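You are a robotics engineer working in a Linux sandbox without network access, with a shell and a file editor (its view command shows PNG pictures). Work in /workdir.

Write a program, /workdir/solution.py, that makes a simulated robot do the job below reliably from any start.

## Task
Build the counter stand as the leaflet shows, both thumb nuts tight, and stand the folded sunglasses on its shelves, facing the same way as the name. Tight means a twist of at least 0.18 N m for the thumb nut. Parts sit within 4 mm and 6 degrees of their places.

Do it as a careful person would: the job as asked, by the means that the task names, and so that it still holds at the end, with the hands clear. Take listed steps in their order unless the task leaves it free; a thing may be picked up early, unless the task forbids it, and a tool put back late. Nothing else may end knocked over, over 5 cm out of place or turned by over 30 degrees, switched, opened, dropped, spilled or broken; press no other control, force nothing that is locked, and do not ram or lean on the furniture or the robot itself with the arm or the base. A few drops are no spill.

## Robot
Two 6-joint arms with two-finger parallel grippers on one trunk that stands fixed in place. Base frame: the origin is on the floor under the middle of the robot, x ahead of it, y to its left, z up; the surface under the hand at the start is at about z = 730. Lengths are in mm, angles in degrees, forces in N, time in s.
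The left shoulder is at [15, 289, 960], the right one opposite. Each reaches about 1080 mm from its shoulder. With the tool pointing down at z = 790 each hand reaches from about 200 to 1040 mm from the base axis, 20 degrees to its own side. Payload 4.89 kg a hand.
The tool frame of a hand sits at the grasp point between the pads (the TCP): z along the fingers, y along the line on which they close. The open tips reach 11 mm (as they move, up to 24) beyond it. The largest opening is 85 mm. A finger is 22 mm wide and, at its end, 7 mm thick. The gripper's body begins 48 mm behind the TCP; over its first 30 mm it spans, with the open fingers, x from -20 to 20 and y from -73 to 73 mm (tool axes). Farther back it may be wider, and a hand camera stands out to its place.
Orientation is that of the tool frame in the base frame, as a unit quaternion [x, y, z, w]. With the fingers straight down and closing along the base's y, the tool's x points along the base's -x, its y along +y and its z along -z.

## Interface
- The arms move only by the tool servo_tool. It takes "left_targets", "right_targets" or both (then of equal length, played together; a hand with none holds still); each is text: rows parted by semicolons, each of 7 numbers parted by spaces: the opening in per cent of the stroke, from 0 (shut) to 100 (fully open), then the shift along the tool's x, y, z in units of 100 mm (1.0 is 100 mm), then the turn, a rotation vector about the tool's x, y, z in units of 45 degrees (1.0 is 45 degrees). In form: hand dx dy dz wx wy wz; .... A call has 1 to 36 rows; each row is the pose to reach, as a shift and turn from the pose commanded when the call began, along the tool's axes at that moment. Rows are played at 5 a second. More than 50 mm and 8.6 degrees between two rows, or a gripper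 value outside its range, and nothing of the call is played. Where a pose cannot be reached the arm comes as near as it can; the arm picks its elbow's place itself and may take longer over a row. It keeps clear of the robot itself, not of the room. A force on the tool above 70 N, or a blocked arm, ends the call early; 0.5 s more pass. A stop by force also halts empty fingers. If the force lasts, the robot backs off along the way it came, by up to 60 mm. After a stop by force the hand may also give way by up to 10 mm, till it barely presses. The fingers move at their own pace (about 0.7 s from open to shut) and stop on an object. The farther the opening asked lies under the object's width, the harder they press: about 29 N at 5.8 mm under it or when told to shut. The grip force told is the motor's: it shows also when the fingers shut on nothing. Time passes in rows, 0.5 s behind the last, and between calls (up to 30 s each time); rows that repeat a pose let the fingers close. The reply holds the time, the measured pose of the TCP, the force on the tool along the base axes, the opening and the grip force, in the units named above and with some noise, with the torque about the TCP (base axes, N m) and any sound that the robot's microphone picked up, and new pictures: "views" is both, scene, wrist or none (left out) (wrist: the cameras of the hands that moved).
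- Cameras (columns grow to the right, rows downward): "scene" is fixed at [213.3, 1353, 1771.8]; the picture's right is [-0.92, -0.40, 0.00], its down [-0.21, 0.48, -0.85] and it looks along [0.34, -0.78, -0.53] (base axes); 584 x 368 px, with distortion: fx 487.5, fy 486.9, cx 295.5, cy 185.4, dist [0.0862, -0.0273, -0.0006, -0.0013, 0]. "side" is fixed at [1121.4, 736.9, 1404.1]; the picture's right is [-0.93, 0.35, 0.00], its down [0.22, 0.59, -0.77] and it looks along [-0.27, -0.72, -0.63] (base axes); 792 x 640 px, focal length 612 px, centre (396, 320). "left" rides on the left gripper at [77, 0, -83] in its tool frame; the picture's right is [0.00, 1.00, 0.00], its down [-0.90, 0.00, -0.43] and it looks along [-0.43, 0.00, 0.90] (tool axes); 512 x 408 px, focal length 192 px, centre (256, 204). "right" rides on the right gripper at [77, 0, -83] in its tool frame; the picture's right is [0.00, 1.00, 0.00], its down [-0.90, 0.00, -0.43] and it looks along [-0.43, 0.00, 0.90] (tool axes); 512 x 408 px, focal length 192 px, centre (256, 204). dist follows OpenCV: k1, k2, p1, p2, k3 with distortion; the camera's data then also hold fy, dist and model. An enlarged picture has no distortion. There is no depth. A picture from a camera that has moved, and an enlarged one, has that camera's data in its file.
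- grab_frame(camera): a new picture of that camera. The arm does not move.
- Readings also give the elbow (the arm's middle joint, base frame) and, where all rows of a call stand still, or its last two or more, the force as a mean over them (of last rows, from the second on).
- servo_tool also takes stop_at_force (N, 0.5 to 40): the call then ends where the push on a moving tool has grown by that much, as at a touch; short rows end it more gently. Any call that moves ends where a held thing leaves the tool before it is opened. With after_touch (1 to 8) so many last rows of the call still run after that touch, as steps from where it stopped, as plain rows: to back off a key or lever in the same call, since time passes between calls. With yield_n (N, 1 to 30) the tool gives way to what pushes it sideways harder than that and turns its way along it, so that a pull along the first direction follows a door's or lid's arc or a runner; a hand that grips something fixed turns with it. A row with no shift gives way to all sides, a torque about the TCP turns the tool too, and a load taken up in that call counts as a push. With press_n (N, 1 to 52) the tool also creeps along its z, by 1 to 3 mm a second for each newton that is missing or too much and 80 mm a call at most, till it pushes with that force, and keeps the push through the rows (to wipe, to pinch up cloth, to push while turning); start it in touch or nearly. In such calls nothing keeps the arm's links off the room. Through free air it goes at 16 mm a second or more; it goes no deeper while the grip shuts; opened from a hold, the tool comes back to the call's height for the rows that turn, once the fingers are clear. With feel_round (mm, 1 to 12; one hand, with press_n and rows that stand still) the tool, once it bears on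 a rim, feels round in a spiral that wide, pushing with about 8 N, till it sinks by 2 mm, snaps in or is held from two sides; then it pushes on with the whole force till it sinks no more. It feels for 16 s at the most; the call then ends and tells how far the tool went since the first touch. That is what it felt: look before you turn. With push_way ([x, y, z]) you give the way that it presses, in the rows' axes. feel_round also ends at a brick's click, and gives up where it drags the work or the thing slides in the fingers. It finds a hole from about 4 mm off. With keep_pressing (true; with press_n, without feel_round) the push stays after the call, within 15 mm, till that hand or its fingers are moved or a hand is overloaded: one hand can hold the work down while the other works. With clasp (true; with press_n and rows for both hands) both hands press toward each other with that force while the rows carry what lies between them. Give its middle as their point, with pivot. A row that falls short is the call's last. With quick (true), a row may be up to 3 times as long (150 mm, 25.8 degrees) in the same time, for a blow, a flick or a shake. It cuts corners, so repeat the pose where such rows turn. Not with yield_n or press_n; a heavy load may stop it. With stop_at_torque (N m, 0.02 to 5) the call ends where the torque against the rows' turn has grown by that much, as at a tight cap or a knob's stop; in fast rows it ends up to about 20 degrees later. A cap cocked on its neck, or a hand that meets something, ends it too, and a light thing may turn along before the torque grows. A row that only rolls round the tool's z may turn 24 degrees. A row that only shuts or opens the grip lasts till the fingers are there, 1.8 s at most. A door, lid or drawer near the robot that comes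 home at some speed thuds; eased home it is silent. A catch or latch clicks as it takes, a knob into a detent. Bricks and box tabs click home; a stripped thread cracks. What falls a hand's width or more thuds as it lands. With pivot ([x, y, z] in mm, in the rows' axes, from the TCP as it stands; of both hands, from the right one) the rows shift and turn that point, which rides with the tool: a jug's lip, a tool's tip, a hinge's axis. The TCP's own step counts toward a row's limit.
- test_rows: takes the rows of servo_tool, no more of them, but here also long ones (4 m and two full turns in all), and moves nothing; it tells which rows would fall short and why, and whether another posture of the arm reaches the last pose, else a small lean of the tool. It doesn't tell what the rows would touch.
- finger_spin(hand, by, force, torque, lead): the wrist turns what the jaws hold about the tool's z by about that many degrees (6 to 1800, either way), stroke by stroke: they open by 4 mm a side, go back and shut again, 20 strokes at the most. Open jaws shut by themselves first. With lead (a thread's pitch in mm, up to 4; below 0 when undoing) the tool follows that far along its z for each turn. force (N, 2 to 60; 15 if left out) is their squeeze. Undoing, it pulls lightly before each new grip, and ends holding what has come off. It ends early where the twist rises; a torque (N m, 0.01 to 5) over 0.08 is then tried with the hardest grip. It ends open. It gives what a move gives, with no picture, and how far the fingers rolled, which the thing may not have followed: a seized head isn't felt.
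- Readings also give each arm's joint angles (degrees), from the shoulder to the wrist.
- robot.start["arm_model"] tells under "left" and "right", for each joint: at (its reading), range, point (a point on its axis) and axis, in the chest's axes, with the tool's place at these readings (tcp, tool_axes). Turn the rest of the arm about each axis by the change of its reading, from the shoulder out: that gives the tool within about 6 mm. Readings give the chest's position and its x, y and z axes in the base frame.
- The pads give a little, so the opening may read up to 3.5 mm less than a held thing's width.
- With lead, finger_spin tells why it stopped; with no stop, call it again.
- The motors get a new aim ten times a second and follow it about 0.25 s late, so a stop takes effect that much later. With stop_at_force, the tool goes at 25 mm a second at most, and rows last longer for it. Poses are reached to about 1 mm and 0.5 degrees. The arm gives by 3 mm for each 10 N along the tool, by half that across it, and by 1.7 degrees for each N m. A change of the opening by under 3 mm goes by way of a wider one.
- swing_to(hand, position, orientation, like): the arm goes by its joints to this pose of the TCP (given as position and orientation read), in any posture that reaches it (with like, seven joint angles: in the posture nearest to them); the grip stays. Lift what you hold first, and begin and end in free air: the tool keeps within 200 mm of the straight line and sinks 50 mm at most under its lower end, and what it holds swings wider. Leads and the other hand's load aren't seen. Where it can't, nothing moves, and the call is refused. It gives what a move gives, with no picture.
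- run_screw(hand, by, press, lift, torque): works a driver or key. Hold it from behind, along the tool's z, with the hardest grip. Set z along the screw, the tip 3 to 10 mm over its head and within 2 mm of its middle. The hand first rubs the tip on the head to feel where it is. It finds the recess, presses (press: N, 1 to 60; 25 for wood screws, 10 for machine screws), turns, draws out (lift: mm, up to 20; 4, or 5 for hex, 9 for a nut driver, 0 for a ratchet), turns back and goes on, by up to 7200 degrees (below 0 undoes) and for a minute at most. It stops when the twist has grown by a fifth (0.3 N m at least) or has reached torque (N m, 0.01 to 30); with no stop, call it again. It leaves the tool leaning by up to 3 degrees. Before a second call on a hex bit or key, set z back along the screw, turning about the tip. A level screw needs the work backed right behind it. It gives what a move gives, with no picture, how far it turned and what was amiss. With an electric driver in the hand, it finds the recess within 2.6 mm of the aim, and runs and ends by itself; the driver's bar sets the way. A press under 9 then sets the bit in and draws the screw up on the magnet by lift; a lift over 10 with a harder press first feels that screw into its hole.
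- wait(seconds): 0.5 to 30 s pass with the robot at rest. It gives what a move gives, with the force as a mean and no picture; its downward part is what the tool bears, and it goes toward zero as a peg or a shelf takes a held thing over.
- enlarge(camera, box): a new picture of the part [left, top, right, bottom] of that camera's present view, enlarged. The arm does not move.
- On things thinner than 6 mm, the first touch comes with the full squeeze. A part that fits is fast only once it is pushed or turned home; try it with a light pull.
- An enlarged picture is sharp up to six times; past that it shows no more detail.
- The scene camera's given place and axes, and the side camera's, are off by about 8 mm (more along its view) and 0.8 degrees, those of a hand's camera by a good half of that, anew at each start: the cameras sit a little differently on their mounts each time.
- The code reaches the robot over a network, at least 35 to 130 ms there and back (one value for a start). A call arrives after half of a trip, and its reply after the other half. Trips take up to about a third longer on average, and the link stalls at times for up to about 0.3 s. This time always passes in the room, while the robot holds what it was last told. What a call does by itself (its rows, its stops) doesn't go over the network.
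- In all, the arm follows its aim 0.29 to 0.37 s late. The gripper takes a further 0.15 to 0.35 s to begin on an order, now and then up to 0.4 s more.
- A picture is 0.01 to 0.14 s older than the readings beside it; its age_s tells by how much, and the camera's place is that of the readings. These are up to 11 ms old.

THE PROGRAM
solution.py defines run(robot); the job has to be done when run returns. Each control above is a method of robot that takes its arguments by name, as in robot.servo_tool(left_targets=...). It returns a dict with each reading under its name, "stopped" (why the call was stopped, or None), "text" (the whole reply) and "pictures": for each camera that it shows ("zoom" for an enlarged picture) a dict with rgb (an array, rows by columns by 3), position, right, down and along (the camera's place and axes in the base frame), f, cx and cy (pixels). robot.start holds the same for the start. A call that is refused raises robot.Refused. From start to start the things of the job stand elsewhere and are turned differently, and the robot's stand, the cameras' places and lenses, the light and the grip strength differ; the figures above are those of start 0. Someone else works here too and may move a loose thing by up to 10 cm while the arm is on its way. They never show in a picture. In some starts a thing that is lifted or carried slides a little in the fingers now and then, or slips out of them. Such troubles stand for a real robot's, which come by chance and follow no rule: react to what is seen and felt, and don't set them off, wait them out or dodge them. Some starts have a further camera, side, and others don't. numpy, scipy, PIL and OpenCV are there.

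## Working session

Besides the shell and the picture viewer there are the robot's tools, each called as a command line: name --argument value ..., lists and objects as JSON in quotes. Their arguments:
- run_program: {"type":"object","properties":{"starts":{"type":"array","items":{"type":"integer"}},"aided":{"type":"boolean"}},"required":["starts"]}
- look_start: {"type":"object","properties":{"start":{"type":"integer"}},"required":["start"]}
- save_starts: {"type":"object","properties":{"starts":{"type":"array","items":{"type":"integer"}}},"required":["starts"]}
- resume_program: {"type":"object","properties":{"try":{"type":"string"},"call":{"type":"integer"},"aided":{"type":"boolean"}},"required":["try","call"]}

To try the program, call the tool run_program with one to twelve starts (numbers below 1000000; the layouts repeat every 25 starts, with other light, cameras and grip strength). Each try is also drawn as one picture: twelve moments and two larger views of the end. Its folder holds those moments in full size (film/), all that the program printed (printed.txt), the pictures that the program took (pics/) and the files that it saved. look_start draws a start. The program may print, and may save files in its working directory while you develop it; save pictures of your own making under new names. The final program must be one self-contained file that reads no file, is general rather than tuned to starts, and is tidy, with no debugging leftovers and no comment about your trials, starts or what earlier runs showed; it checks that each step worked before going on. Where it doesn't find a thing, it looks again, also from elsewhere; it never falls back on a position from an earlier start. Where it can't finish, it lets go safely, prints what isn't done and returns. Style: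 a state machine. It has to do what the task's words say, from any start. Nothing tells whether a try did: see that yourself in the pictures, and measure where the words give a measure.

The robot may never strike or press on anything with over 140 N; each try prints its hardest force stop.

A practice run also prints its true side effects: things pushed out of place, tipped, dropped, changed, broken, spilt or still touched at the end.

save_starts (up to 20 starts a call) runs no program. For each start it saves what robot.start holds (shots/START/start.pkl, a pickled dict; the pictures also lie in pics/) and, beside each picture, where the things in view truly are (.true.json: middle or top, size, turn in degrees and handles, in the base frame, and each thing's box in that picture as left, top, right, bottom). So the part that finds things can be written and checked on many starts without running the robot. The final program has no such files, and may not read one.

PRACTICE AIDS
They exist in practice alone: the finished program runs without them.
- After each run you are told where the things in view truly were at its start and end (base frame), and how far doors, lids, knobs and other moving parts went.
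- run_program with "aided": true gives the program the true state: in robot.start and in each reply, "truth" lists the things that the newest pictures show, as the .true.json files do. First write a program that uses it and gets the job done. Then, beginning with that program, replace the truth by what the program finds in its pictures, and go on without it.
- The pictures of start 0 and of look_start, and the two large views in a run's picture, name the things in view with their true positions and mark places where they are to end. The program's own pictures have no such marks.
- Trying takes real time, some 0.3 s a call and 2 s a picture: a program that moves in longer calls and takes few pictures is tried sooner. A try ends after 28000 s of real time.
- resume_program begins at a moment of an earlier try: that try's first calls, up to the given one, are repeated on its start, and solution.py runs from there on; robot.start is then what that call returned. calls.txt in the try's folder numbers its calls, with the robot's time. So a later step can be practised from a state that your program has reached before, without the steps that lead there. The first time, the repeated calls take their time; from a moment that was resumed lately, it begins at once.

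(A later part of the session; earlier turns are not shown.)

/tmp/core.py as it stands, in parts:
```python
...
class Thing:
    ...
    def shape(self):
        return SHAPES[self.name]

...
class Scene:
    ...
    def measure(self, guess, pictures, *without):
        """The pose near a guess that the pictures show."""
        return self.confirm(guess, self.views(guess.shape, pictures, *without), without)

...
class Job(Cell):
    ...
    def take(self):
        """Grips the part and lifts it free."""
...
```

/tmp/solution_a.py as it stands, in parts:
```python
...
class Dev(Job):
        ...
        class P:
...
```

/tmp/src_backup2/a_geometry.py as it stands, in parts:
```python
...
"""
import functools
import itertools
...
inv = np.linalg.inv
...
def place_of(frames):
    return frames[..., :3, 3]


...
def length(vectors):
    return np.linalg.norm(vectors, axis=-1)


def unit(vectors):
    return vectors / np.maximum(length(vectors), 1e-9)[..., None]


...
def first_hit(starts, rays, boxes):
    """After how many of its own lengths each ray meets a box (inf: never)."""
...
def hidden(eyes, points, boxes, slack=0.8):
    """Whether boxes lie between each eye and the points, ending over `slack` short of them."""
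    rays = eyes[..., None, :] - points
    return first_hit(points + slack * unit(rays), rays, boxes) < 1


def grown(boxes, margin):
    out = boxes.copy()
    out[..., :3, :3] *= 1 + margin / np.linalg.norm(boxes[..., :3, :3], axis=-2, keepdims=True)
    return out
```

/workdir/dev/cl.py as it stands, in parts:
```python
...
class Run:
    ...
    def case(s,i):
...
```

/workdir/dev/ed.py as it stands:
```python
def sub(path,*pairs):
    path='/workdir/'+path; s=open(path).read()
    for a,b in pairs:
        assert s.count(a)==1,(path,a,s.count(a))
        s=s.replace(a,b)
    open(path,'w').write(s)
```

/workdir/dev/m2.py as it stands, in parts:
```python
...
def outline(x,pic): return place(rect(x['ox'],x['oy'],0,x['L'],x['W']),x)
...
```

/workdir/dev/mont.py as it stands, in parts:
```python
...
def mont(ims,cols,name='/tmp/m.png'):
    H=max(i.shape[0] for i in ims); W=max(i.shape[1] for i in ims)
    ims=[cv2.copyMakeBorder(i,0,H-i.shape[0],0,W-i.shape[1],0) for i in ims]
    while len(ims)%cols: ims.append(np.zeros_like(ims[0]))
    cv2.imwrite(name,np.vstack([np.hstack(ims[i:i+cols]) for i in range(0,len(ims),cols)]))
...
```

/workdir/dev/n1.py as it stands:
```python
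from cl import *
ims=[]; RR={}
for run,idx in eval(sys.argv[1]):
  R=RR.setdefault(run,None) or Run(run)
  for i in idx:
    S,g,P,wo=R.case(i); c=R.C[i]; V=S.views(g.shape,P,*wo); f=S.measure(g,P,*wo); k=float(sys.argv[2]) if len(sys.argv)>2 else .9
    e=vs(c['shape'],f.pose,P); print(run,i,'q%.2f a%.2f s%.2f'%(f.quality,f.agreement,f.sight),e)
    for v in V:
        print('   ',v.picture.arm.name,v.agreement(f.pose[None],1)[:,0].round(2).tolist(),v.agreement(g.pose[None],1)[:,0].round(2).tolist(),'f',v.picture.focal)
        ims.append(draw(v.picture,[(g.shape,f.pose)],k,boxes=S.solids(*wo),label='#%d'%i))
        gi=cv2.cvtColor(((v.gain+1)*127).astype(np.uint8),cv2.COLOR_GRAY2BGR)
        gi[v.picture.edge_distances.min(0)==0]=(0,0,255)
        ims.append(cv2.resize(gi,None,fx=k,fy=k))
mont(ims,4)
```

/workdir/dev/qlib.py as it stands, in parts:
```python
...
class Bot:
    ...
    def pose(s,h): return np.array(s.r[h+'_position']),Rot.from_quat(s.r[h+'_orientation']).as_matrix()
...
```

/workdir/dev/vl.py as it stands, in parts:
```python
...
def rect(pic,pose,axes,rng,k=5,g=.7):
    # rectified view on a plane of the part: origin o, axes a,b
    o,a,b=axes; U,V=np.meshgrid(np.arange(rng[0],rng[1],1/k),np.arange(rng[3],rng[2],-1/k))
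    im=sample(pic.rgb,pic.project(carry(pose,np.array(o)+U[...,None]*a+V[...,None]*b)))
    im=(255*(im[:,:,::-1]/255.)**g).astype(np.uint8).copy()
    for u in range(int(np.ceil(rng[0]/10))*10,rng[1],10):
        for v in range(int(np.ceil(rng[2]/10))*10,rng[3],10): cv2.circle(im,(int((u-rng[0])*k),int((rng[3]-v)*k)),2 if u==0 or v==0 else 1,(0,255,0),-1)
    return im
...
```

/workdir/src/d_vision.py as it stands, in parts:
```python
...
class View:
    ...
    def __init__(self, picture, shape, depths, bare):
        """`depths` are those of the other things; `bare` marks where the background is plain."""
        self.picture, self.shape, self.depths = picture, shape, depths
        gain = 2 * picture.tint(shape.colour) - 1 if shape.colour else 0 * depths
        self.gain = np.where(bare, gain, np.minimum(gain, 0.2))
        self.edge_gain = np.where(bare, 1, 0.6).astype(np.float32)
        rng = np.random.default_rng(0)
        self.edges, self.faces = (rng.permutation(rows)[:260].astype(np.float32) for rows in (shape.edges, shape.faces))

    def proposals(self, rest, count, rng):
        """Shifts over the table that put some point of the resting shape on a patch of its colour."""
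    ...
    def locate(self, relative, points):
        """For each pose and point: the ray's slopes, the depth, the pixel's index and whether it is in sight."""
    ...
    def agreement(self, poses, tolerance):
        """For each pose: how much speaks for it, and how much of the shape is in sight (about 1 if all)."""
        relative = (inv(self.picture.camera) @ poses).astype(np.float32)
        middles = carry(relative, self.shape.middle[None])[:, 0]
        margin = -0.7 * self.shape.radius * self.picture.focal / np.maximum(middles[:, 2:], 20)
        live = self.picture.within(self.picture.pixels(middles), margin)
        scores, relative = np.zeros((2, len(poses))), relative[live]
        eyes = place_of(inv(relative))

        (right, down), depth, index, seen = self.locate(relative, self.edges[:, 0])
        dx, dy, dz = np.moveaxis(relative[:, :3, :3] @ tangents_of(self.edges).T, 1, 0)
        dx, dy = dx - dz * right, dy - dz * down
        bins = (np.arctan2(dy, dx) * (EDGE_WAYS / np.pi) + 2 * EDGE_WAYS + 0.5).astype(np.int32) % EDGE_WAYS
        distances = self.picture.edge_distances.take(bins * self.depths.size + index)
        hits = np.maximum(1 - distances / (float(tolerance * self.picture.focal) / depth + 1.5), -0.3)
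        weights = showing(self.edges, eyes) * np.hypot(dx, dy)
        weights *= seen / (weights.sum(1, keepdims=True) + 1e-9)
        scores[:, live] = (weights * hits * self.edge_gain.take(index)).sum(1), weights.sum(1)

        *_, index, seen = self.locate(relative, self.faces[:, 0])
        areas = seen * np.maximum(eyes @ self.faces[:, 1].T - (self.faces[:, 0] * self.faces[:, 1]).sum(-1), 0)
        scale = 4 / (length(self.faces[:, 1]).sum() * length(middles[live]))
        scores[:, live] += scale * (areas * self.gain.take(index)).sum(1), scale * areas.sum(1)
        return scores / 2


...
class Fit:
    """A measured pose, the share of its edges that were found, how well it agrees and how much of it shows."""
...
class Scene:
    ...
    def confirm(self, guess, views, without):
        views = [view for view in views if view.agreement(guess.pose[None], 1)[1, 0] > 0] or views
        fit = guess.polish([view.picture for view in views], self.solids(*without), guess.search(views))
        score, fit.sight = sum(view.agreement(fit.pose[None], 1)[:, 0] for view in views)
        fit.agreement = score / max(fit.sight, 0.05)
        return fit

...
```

View /tmp/m.png

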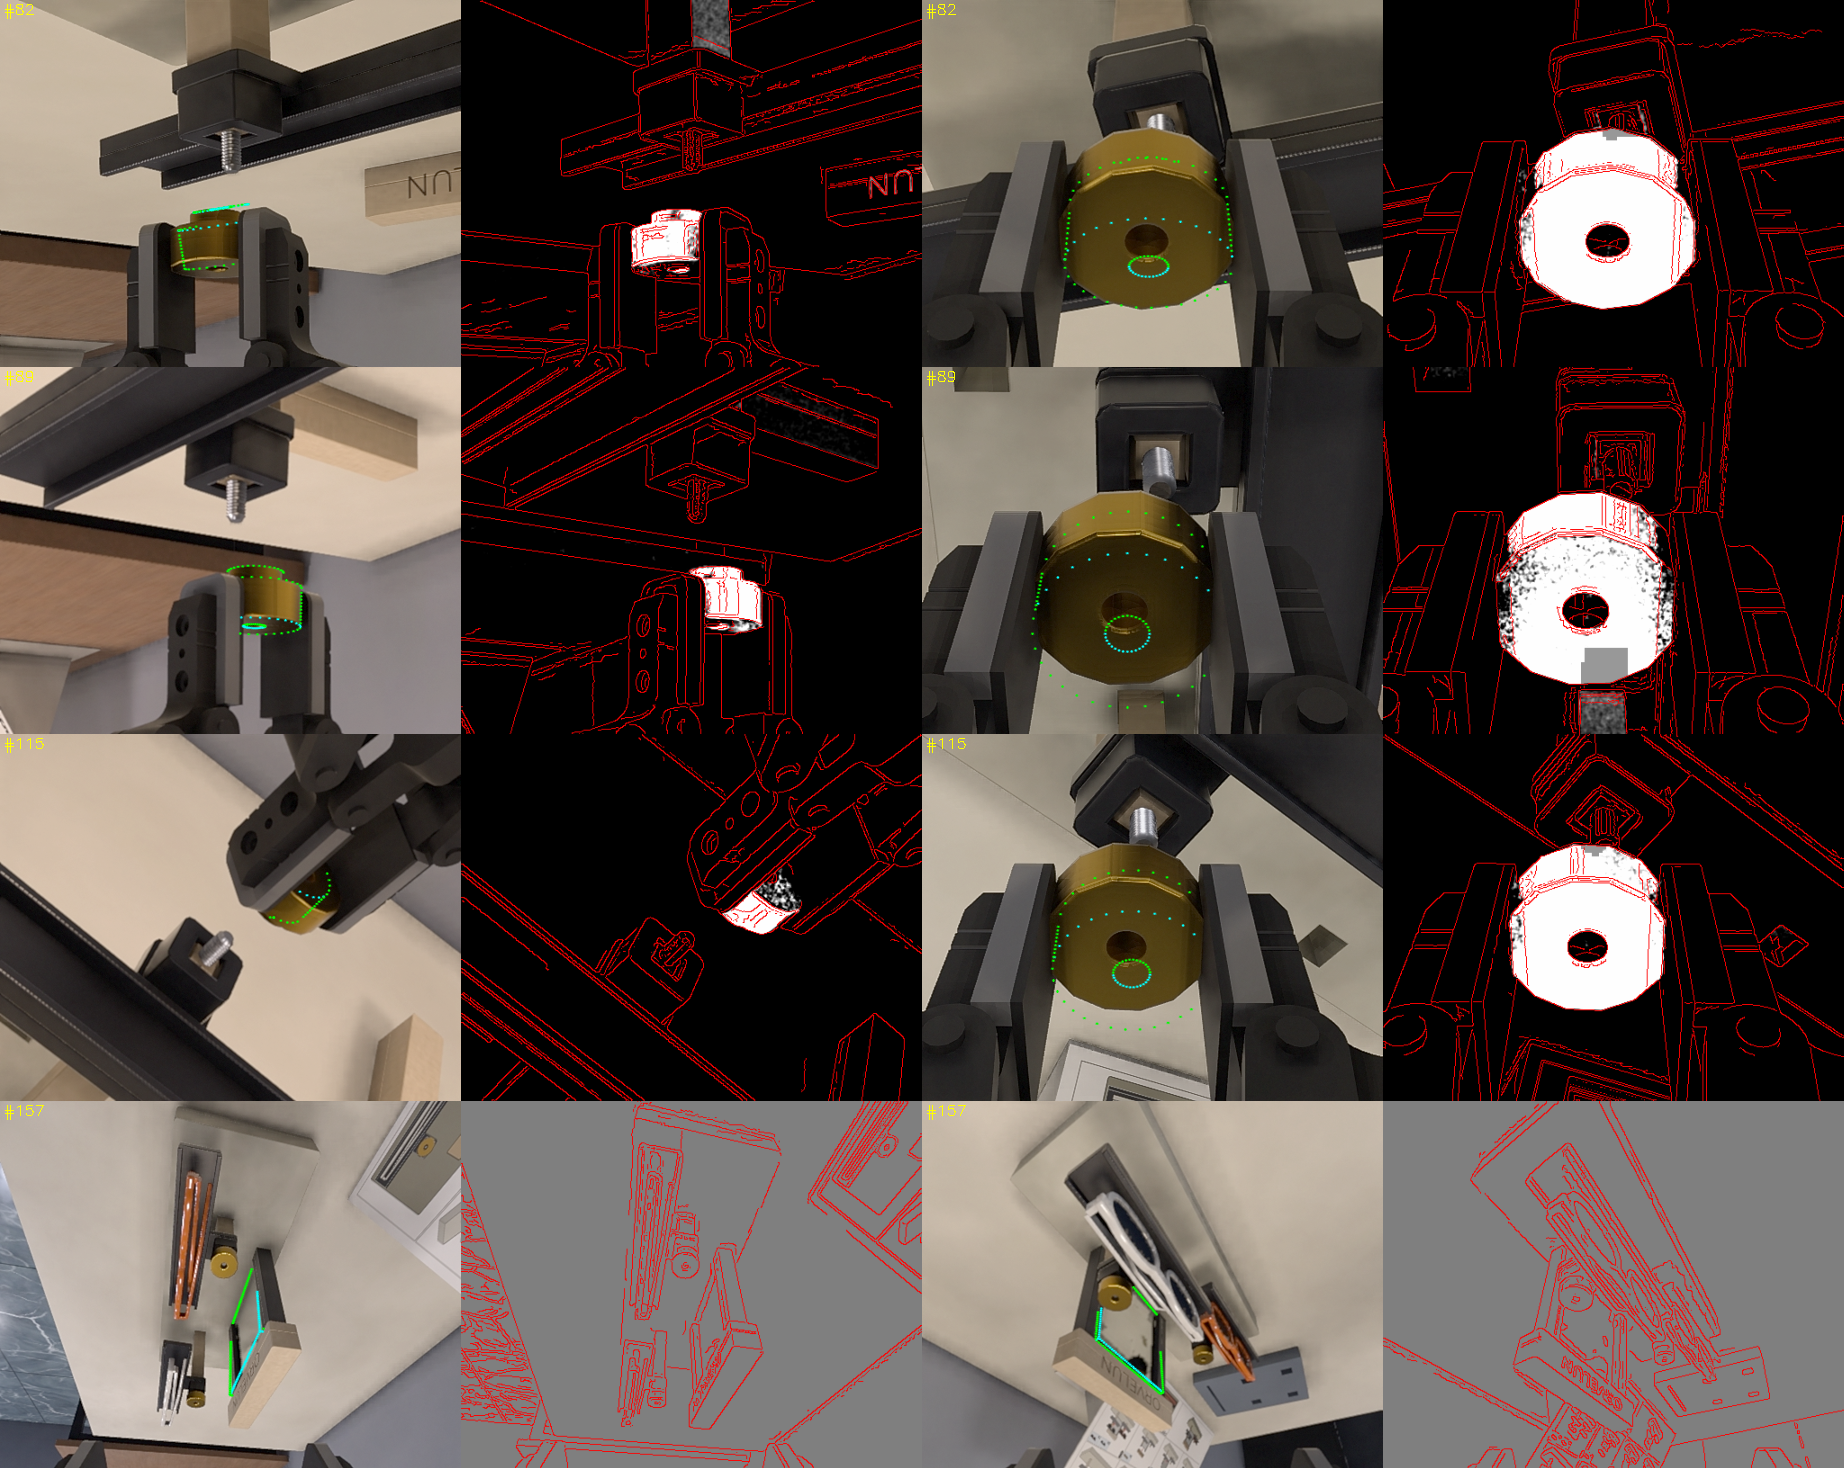

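```bash
cd /workdir/dev; python - <<'E'
from ed import sub
sub('src/d_vision.py',
('''        rng = np.random.default_rng(0)
        self.edges, self.faces = (rng.permutation(rows)[:260].astype(np.float32) for rows in (shape.edges, shape.faces))

''','''        self.spill = np.maximum(gain, 0) * bare
        self.keep(shape.edges, shape.faces, np.zeros((0, 3)))

    def keep(self, edges, faces, halo):
        """Takes samples of the shape's edges and faces, and of the points round it, to judge by."""
        rng = np.random.default_rng(0)
        self.edges, self.faces, self.halo = (rng.permutation(rows)[:240].astype(np.float32) for rows in (edges, faces, halo))
        self.mean_area = length(self.shape.faces[:, 1]).sum() / 4 * len(self.faces) / len(faces)

    def focus(self, pose):
        """Leaves out what the shape itself hides at about this pose, and adds points just beyond its outline."""
        eye, solids = place_of(inv(pose) @ self.picture.camera), self.shape.solids
        edges, faces = (rows[~hidden(eye, rows[:, 0] + 1.5 * unit(rows[:, 1:].sum(1)), solids)]
                        for rows in (self.shape.edges, self.shape.faces))
        halo = edges[:, 0] + (2 + 2 * length(eye) / self.picture.focal) * unit(edges[:, 1:].sum(1))
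        if len(edges) and len(faces):
            self.keep(edges, faces, halo[np.isinf(first_hit(eye[None], halo - eye, grown(solids, 1)))])

'''),
('''        scale = 4 / (length(self.faces[:, 1]).sum() * length(middles[live]))
        scores[:, live] += scale * (areas * self.gain.take(index)).sum(1), scale * areas.sum(1)
''','''        scale = 1 / (self.mean_area * length(middles[live]))
        scores[:, live] += scale * (areas * self.gain.take(index)).sum(1), scale * areas.sum(1)

        *_, index, seen = self.locate(relative, self.halo)
        scores[0, live] -= (seen * self.spill.take(index)).sum(1) / (len(self.halo) + 1)
'''),
('''        views = [view for view in views if view.agreement(guess.pose[None], 1)[1, 0] > 0] or views
''','''        views = [copy.copy(view) for view in views if view.agreement(guess.pose[None], 1)[1, 0] > 0]
        if not views:
            return Fit(guess.pose)
        for view in views:
            view.focus(guess.pose)
'''))
sub('src/a_geometry.py',('import functools','import copy\nimport functools'))
E
time python bench.py '012*' "c['state']!='put_back'" 2.2
```

```text
import 1.2
_start0 #71 search    shelf          err 19.1 (was 25.0) q0.54 a0.32 s2.09 (was q0.57 a0.32) [ 0.26 19.05  0.    2.36  0.  ] tilt 0 doubt 3
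_start0 #139 search    board          err 46.5 (was 31.8) q0.23 a-0.55 s1.82 (was q0.70 a-0.11) [-33.47 -32.24  -2.     3.41  90.  ] tilt 0 doubt 3
_start2 #109 approach  mirror         err 4.0 (was 4.1) q0.96 a0.62 s0.32 (was q0.98 a0.67) [   0.14   -0.95   -3.88 -179.62    0.  ] tilt 1 doubt 3
_start2 #110 take      mirror         err 4.1 (was 4.2) q0.96 a0.56 s0.22 (was q0.95 a0.55) [  -0.02   -1.07   -3.96 -179.58    0.  ] tilt 1 doubt 2
_start2 #142 inspect   upright        err 2.8 (was 2.2) q0.94 a0.56 s0.42 (was q0.95 a0.50) [ 1.13 -2.51  0.21  0.21  0.  ] tilt 1 doubt 2
_start3 #53 release   short post     err 2.4 (was 1.5) q0.87 a0.77 s1.30 (was q0.94 a0.84) [ 1.99 -0.81  0.99  0.95  0.  ] tilt 0 doubt 3
_start3 #101 release   upright        err 2.8 (was 1.0) q0.95 a0.69 s1.45 (was q0.94 a0.48) [0.1  0.27 2.75 2.62 0.  ] tilt 0 doubt 3
_start3 #130 take      white glasses  err 2.8 (was 2.9) q0.73 a0.62 s0.81 (was q0.78 a0.68) [ 1.83  2.04 -0.5   0.5   0.  ] tilt 0 doubt 2
_start3 #135 inspect   short post     err 3.7 (was 2.1) q0.90 a0.76 s0.38 (was q0.91 a0.81) [ 0.93 -3.15  1.81  0.1   2.  ] tilt 1 doubt 2
_start3 #137 inspect   shelf          err 5.6 (was 1.4) q0.74 a0.44 s1.15 (was q0.75 a0.39) [-0.13  2.54  4.99  0.3   2.  ] tilt 3 doubt 2
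_start3 #143 inspect   mirror         err 6.7 (was 6.8) q0.63 a0.11 s0.51 (was q0.68 a0.11) [ 6.57  0.68 -0.79  1.01  0.  ] tilt 2 doubt 2
_start3 #144 search    mirror         err 1.0 (was 6.3) q0.95 a0.09 s1.14 (was q0.70 a0.19) [ 0.94  0.09 -0.38 -0.03  0.  ] tilt 1 doubt 3
_start3 #148 inspect   shelf          err 2.9 (was 2.3) q0.77 a0.39 s1.16 (was q0.79 a0.50) [-0.53  1.42  2.47  0.54  2.  ] tilt 1 doubt 2
_start3 #157 inspect   mirror         err 6.7 (was 8.7) q0.70 a0.12 s0.66 (was q0.64 a0.14) [ 6.28  2.11 -1.05  1.28  0.  ] tilt 3 doubt 2
_start6 #50 mount     short post     err 2.3 (was 3.4) q0.82 a0.71 s1.41 (was q0.77 a0.59) [ 2.05  0.   -0.98 -0.57  1.  ] tilt 1 doubt 4
_start6 #51 mount     short post     err 2.3 (was 3.2) q0.83 a0.70 s1.41 (was q0.88 a0.62) [ 2.06  0.01 -1.02 -0.58  1.  ] tilt 1 doubt 12
_start6 #53 release   short post     err 2.8 (was 3.3) q0.87 a0.76 s1.30 (was q0.94 a0.72) [ 2.34 -1.08 -1.06 -0.23  0.  ] tilt 0 doubt 3
_start6 #113 mount     nut            err 2.2 (was 0.8) q0.52 a0.34 s1.81 (was q0.73 a0.29) [-0.39  1.81  1.23 50.57 26.  ] tilt 6 doubt 4
_start6 #121 mount     nut            err 2.7 (was 3.3) q0.79 a0.56 s1.51 (was q0.85 a0.26) [   1.32    2.02   -1.27 -129.56   20.  ] tilt 12 doubt 4
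_start6 #132 take      upright        err 2.9 (was 2.9) q0.00 a0.00 s0.00 (was q0.50 a0.00) [2.82 0.19 0.53 0.04 0.  ] tilt 1 doubt 2
_start6 #137 approach  upright        err 2.2 (was 2.8) q0.93 a0.48 s0.63 (was q0.93 a0.34) [ 1.98 -0.33  0.9  -0.1   0.  ] tilt 0 doubt 3
_start6 #141 mount     foot           err 2.3 (was 1.0) q0.86 a0.46 s0.59 (was q0.90 a0.45) [ 1.6  -1.44 -0.75 -0.33  0.  ] tilt 0 doubt 2
_start6 #145 release   upright        err 2.4 (was 3.4) q0.76 a0.70 s1.19 (was q0.77 a0.56) [ 1.86 -1.52  0.32  0.89  0.  ] tilt 0 doubt 3
_start6 #167 mount     orange glasses err 2.3 (was 1.6) q0.72 a0.38 s1.64 (was q0.71 a0.25) [ 0.85 -0.55  2.04  0.06  0.  ] tilt 3 doubt 4
_start6 #172 take      white glasses  err 2.3 (was 2.2) q0.87 a0.69 s0.84 (was q0.85 a0.72) [ 0.54  2.19 -0.5  -0.21  0.  ] tilt 0 doubt 2
_start6 #178 inspect   long post      err 3.5 (was 1.0) q0.89 a0.71 s0.58 (was q0.85 a0.83) [-0.54 -3.4   0.22 90.39  1.  ] tilt 1 doubt 2
_start6 #179 inspect   shelf          err 2.7 (was 1.3) q0.81 a0.51 s0.99 (was q0.82 a0.55) [ 0.16  0.49  2.61 -0.53  2.  ] tilt 4 doubt 2
_start6 #183 inspect   upright        err 2.7 (was 2.5) q0.93 a0.48 s0.79 (was q0.98 a0.43) [ 0.28 -2.57 -0.8  -0.94  0.  ] tilt 1 doubt 2
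_start6 #184 inspect   upright        err 3.7 (was 4.7) q0.88 a0.52 s0.67 (was q0.79 a0.44) [-0.52 -3.3   1.56  0.96  0.  ] tilt 0 doubt 2
_start6 #185 inspect   mirror         err 2.3 (was 2.6) q0.93 a0.00 s0.21 (was q0.89 a0.00) [-1.83  1.44  0.06 -1.07  0.  ] tilt 1 doubt 2
_start6 #188 inspect   white glasses  err 2.5 (was 2.6) q0.65 a0.25 s1.62 (was q0.64 a0.23) [ 1.89 -1.43 -0.74  0.41  1.  ] tilt 2 doubt 2
422 median 1.0703778161532902 1.3984911166861451 >2: 45 126
real	2m8.504s
user	3m45.744s
sys	0m4.996s
```

```bash
cd /workdir/dev; python - <<'E'
from cl import *
R=Run('012_start3'); S,g,P,wo=R.case(131)
for t in P[0].truth:
    if 'glass' in t['name']: print(t)
E
grep -h -A14 'APPROACH white' ../runs/012_start{2,3,6}/printed.txt | cut -c1-190; python n1.py "[('012_start3',[130,129,131,134])]"
```

```text
import 1.3
{'name': 'sample sunglasses', 'centre': [802.0, -19.0, 835.0], 'size': [143.0, 6.0, 44.0], 'yaw': -89.0, 'tilt': 2, 'foot_top_z': [813.0, 857.0]}
{'name': 'sample sunglasses', 'centre': [804.0, -195.0, 912.0], 'size': [143.0, 6.0, 43.0], 'yaw': -90.0, 'tilt': 0, 'foot_top_z': [891.0, 933.0]}
1086 APPROACH white glasses
     #130 measure white glasses q0.81 a0.78 s0.86 shift [-1.9  2.   0. ] [0.  0.  0.1] | true [ 0.7  0.8 -0.5] yaw -0 tilt 0
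1091 TAKE white glasses
     #131 measure white glasses q0.76 a0.82 s0.43 shift [-0.4  0.2  0. ] [ 0.   0.  -0.1] | true [ 1.1  0.6 -0.5] yaw 0 tilt 0
     clasp w 16.7 9.3 F [0.1 0.8 0.6]
     plan white glasses right seat 1.0 spot (54, 6.5, 32) w 19 skew 0 lean 45 cpu 0
1105 MOUNT white glasses
     #132 measure white glasses q0.67 a0.32 s1.07 shift [ 1.2 -1.7 -1.6] [ 0.2 -0.1  1.2] | true [ 2.7  0.  -2.2] yaw 1 tilt 0
     #133 measure white glasses q0.70 a0.32 s1.11 shift [ 0.1  0.1 -1.3] [ 0.7  0.6 -0.2] | true [-0.4 -0.7 -0.6] yaw 0 tilt 0
     #134 measure shelf q0.87 a0.69 s0.73 shift [ 0.4 -2.3  0.8] [1.1 0.9 0.5] | true [ 0.1  0.  -0.8] yaw 1 tilt 1
       > the force on the tool changed by as much as was  at [-1.4 -3.6  0.8] 1 F [-0.6  0.8  0.6] tz -0.02 w 16.7 9.4 {'stop_at_force': 3}
1127 RELEASE white glasses
     #135 measure white glasses q0.76 a0.40 s1.80 shift [-1.4 -6.1 -1.3] [ 1.6 -0.3  3. ] | true [-0.  -0.4 -0.6] yaw 0 tilt 1
     plan white glasses right seat 1.0 spot (54, 6.5, 32) w 19 skew 0 lean 45 cpu 0
1136 INSPECT white glasses
--
1182 APPROACH white glasses
     #129 measure white glasses q0.76 a0.79 s0.86 shift [-1.8 -2.4  0. ] [0. 0. 0.] | true [ 1.6  2.2 -0.5] yaw 0 tilt 0
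1192 TAKE white glasses
     #130 measure white glasses q0.78 a0.68 s0.86 shift [ 0.3 -0.4  0. ] [ 0.  0. -0.] | true [ 1.3  2.6 -0.5] yaw 0 tilt 0
     clasp w 19.6 13.6 F [-0.4  0.5  0.4]
     plan white glasses right seat 0.4 spot (-36, 6.5, 32) w 19 skew 0 lean 0 cpu 0
1205 MOUNT white glasses
     #131 measure white glasses q0.71 a0.25 s1.74 shift [ 1.3 -0.3 -0.7] [-1.8 -0.3  0.3] | true [-0.1  3.5 -0.8] yaw -0 tilt 0
     #132 measure white glasses q0.71 a0.24 s1.74 shift [ 1.5 -0.3 -0.8] [-1.7 -0.5  0.2] | true [-0.1  3.7 -0.7] yaw -0 tilt 0
     #133 measure shelf q0.85 a0.49 s1.40 shift [-0.1 -2.5  0.1] [ 1.1 -0.2 -0.7] | true [-0.4 -0.6 -0.1] yaw 0 tilt 1
       > the force on the tool changed by as much as was  at [-1.5 -1.6 -0.5] -1 F [0.2 0.3 0.6] tz 0.04 w 19.6 13.7 {'stop_at_force': 3}
1220 RELEASE white glasses
     #134 measure white glasses q0.75 a0.26 s1.89 shift [-1.4 -2.4  0.2] [-0.  -0.1 -1.1] | true [-0.   3.4 -2.1] yaw -0 tilt 1
     plan white glasses right seat 0.4 spot (-36, 6.5, 32) w 19 skew 0 lean 0 cpu 0
1230 INSPECT white glasses
--
1506 APPROACH white glasses
     #171 measure white glasses q0.89 a0.86 s0.86 shift [ 2.4 -0.3  0. ] [ 0.   0.  -0.1] | true [-0.5  1.7 -0.5] yaw -0 tilt 0
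1510 TAKE white glasses
     #172 measure white glasses q0.85 a0.72 s0.87 shift [ 0.3 -0.3  0. ] [ 0.  0. -0.] | true [-0.9  2.  -0.5] yaw -0 tilt 0
     clasp w 17.6 8.6 F [-0.1 -0.7 -0.4]
     plan white glasses right seat 0.4 spot (36, 6.5, 32) w 19 skew 0 lean 15 cpu 0
1522 MOUNT white glasses
     #173 measure white glasses q0.67 a0.25 s1.75 shift [1.9 1.1 0.4] [-0.  -0.3 -0.1] | true [-0.3 -1.1  0. ] yaw 1 tilt 0
     #174 measure white glasses q0.67 a0.24 s1.74 shift [1.6 0.8 1.1] [-0.1  0.3  0.1] | true [-0.1 -1.3  0.4] yaw 1 tilt 0
     #175 measure shelf q0.92 a0.58 s1.43 shift [-0.1 -2.2  0.1] [ 1.5  0.  -1.5] | true [-0.5 -0.7  0.2] yaw 0 tilt 1
       > the force on the tool changed by as much as was  at [-2.1 -0.8 -1.2] -1 F [ 0.   0.7 -0.3] tz -0.01 w 17.6 8.4 {'stop_at_force': 3}
1538 RELEASE white glasses
     #176 measure white glasses q0.72 a0.28 s1.87 shift [-1.7 -2.3  0.1] [-2.  -1.1  0.3] | true [ 0.5 -0.5 -1.9] yaw 0 tilt 1
     plan white glasses right seat 0.4 spot (36, 6.5, 32) w 19 skew 0 lean 15 cpu 0
1547 INSPECT white glasses
import 1.2
012_start3 130 q0.73 a0.62 s0.81 [ 1.83  2.04 -0.5   0.5   0.  ]
    right [0.6, 0.88] [0.59, 0.88] f 191.8
012_start3 129 q0.74 a0.70 s0.81 [ 1.61  0.28 -0.5   0.8   0.  ]
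    right [0.7, 0.89] [0.54, 0.89] f 388.2
012_start3 131 q0.68 a0.25 s1.60 [ 0.61 -1.15 -0.56 -0.16  0.  ]
    left [0.51, 0.9] [0.46, 0.9] f 668.2
    right [0.2, 0.87] [0.16, 0.87] f 221.1
012_start3 134 q0.64 a0.28 s1.68 [ 0.37  0.33 -1.89 -0.25  1.  ]
    left [0.24, 1.02] [0.2, 1.02] f 539.7
    right [0.26, 0.88] [-0.03, 0.89] f 315.8
```

View /tmp/m.png

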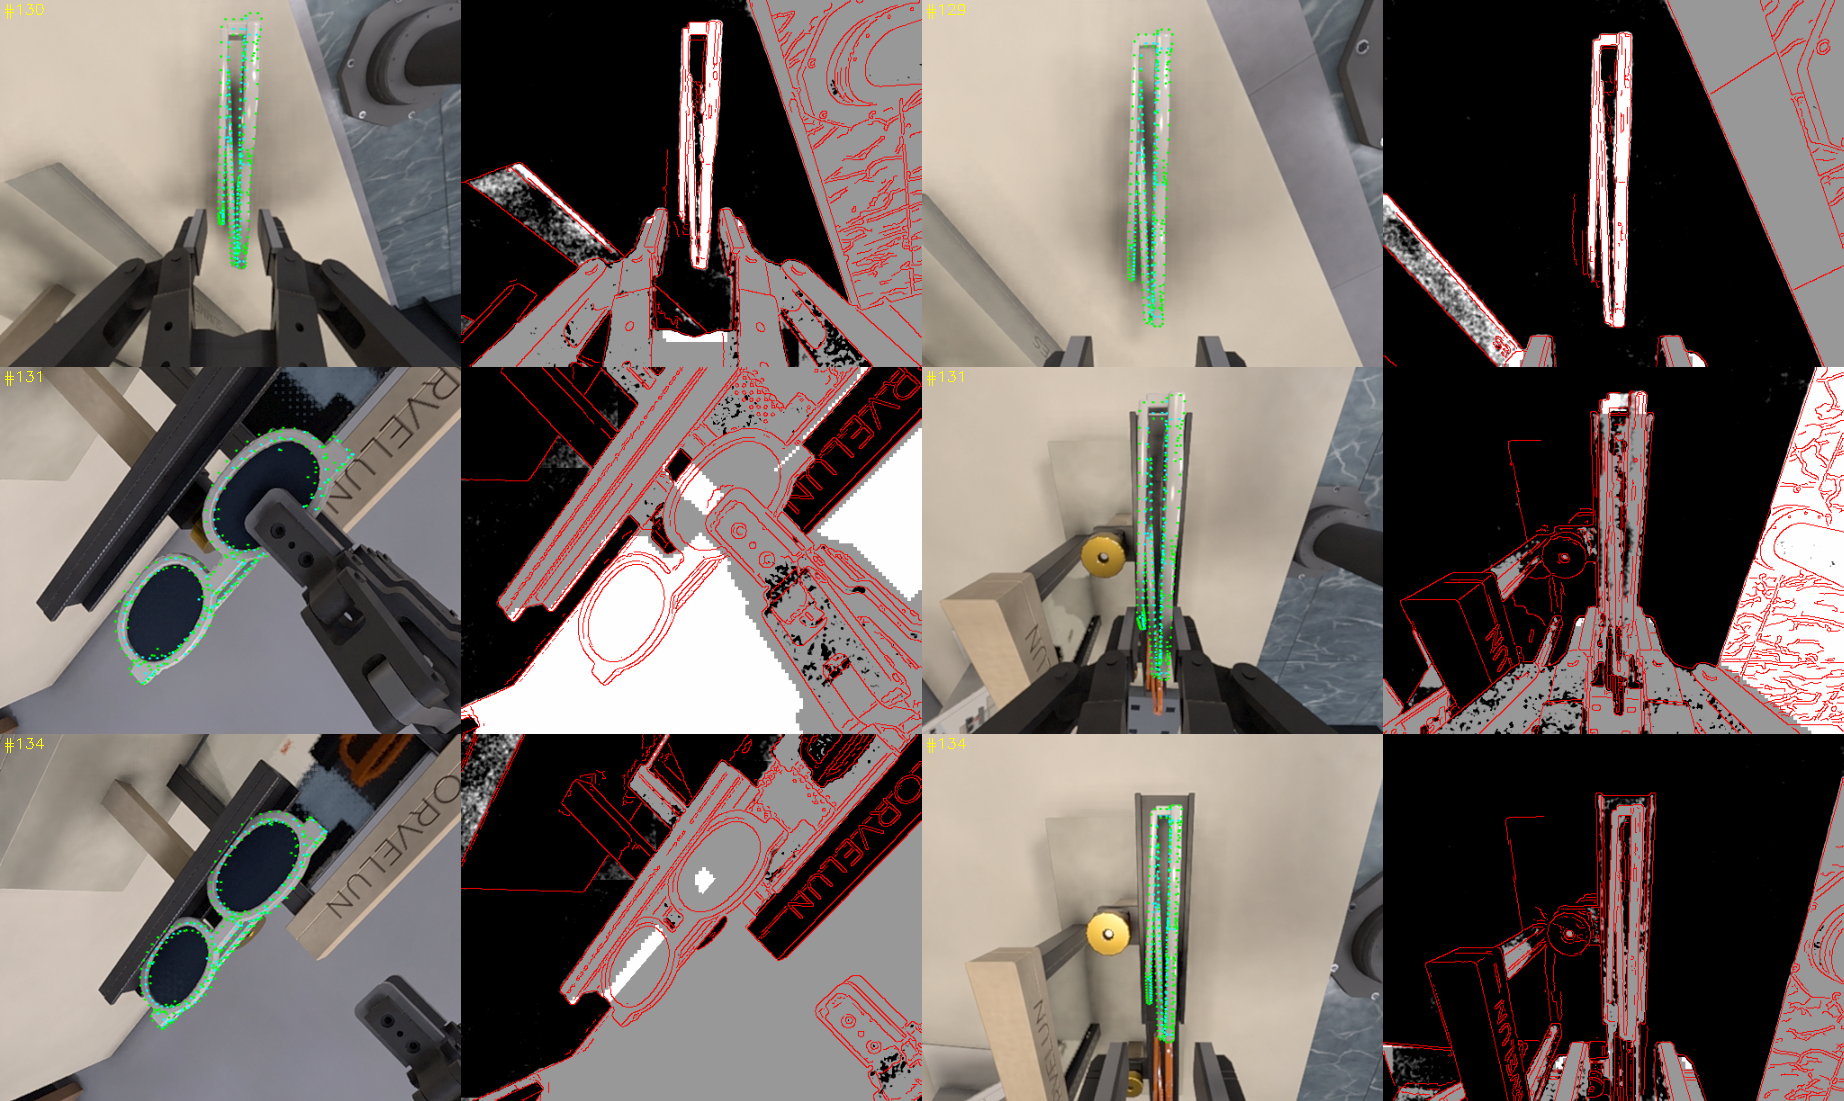

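```bash
cd /workdir/dev; cat > gl.py <<'E'
from cl import *
ims=[]
for run in ('012_start2','012_start3','012_start6'):
  R=Run(run)
  for i,c in enumerate(R.C):
    if 'glasses' in c['shape'] and c['state']=='release':
        S,g,P,wo=R.case(i)
        p=max(P,key=lambda p:abs(unit(place_of(p.camera)-place_of(g.pose))@g.pose[:3,1]))
        f=S.measure(g,P,*wo); fac=unit(place_of(p.camera)-place_of(g.pose))@g.pose[:3,1]; print(run,i,c['shape'],fac,f.quality,f.agreement)
        y=2.5*np.sign(fac); k=6; im=rect(p,f.pose,((0,y,0),X,Z),(-80,80,-5,50),k=k)
        for q in g.shape.edges[np.abs(g.shape.edges[:,0,1]-y)<.6,0]: cv2.circle(im,(int((q[0]+80)*k),int((50-q[2])*k)),2,(0,0,255),-1)
        ims.append(im)
mont(ims,2)
E
python gl.py
```

```text
import 1.5
012_start2 129 orange glasses -0.315417548445089 0.6844406158599273 0.45254686280881296
012_start2 135 white glasses 0.819713545451779 0.6921506071148161 0.32880993684679644
012_start3 128 orange glasses -0.8710163025857162 0.6807643280893422 0.441243064197219
012_start3 134 white glasses -0.8733788253241509 0.6399019103023779 0.28194420591062586
012_start6 170 orange glasses -0.8106712620090367 0.6413886384455632 0.31919394038689525
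012_start6 176 white glasses -0.9198700387272308 0.6698367824371319 0.2724422090516524
```

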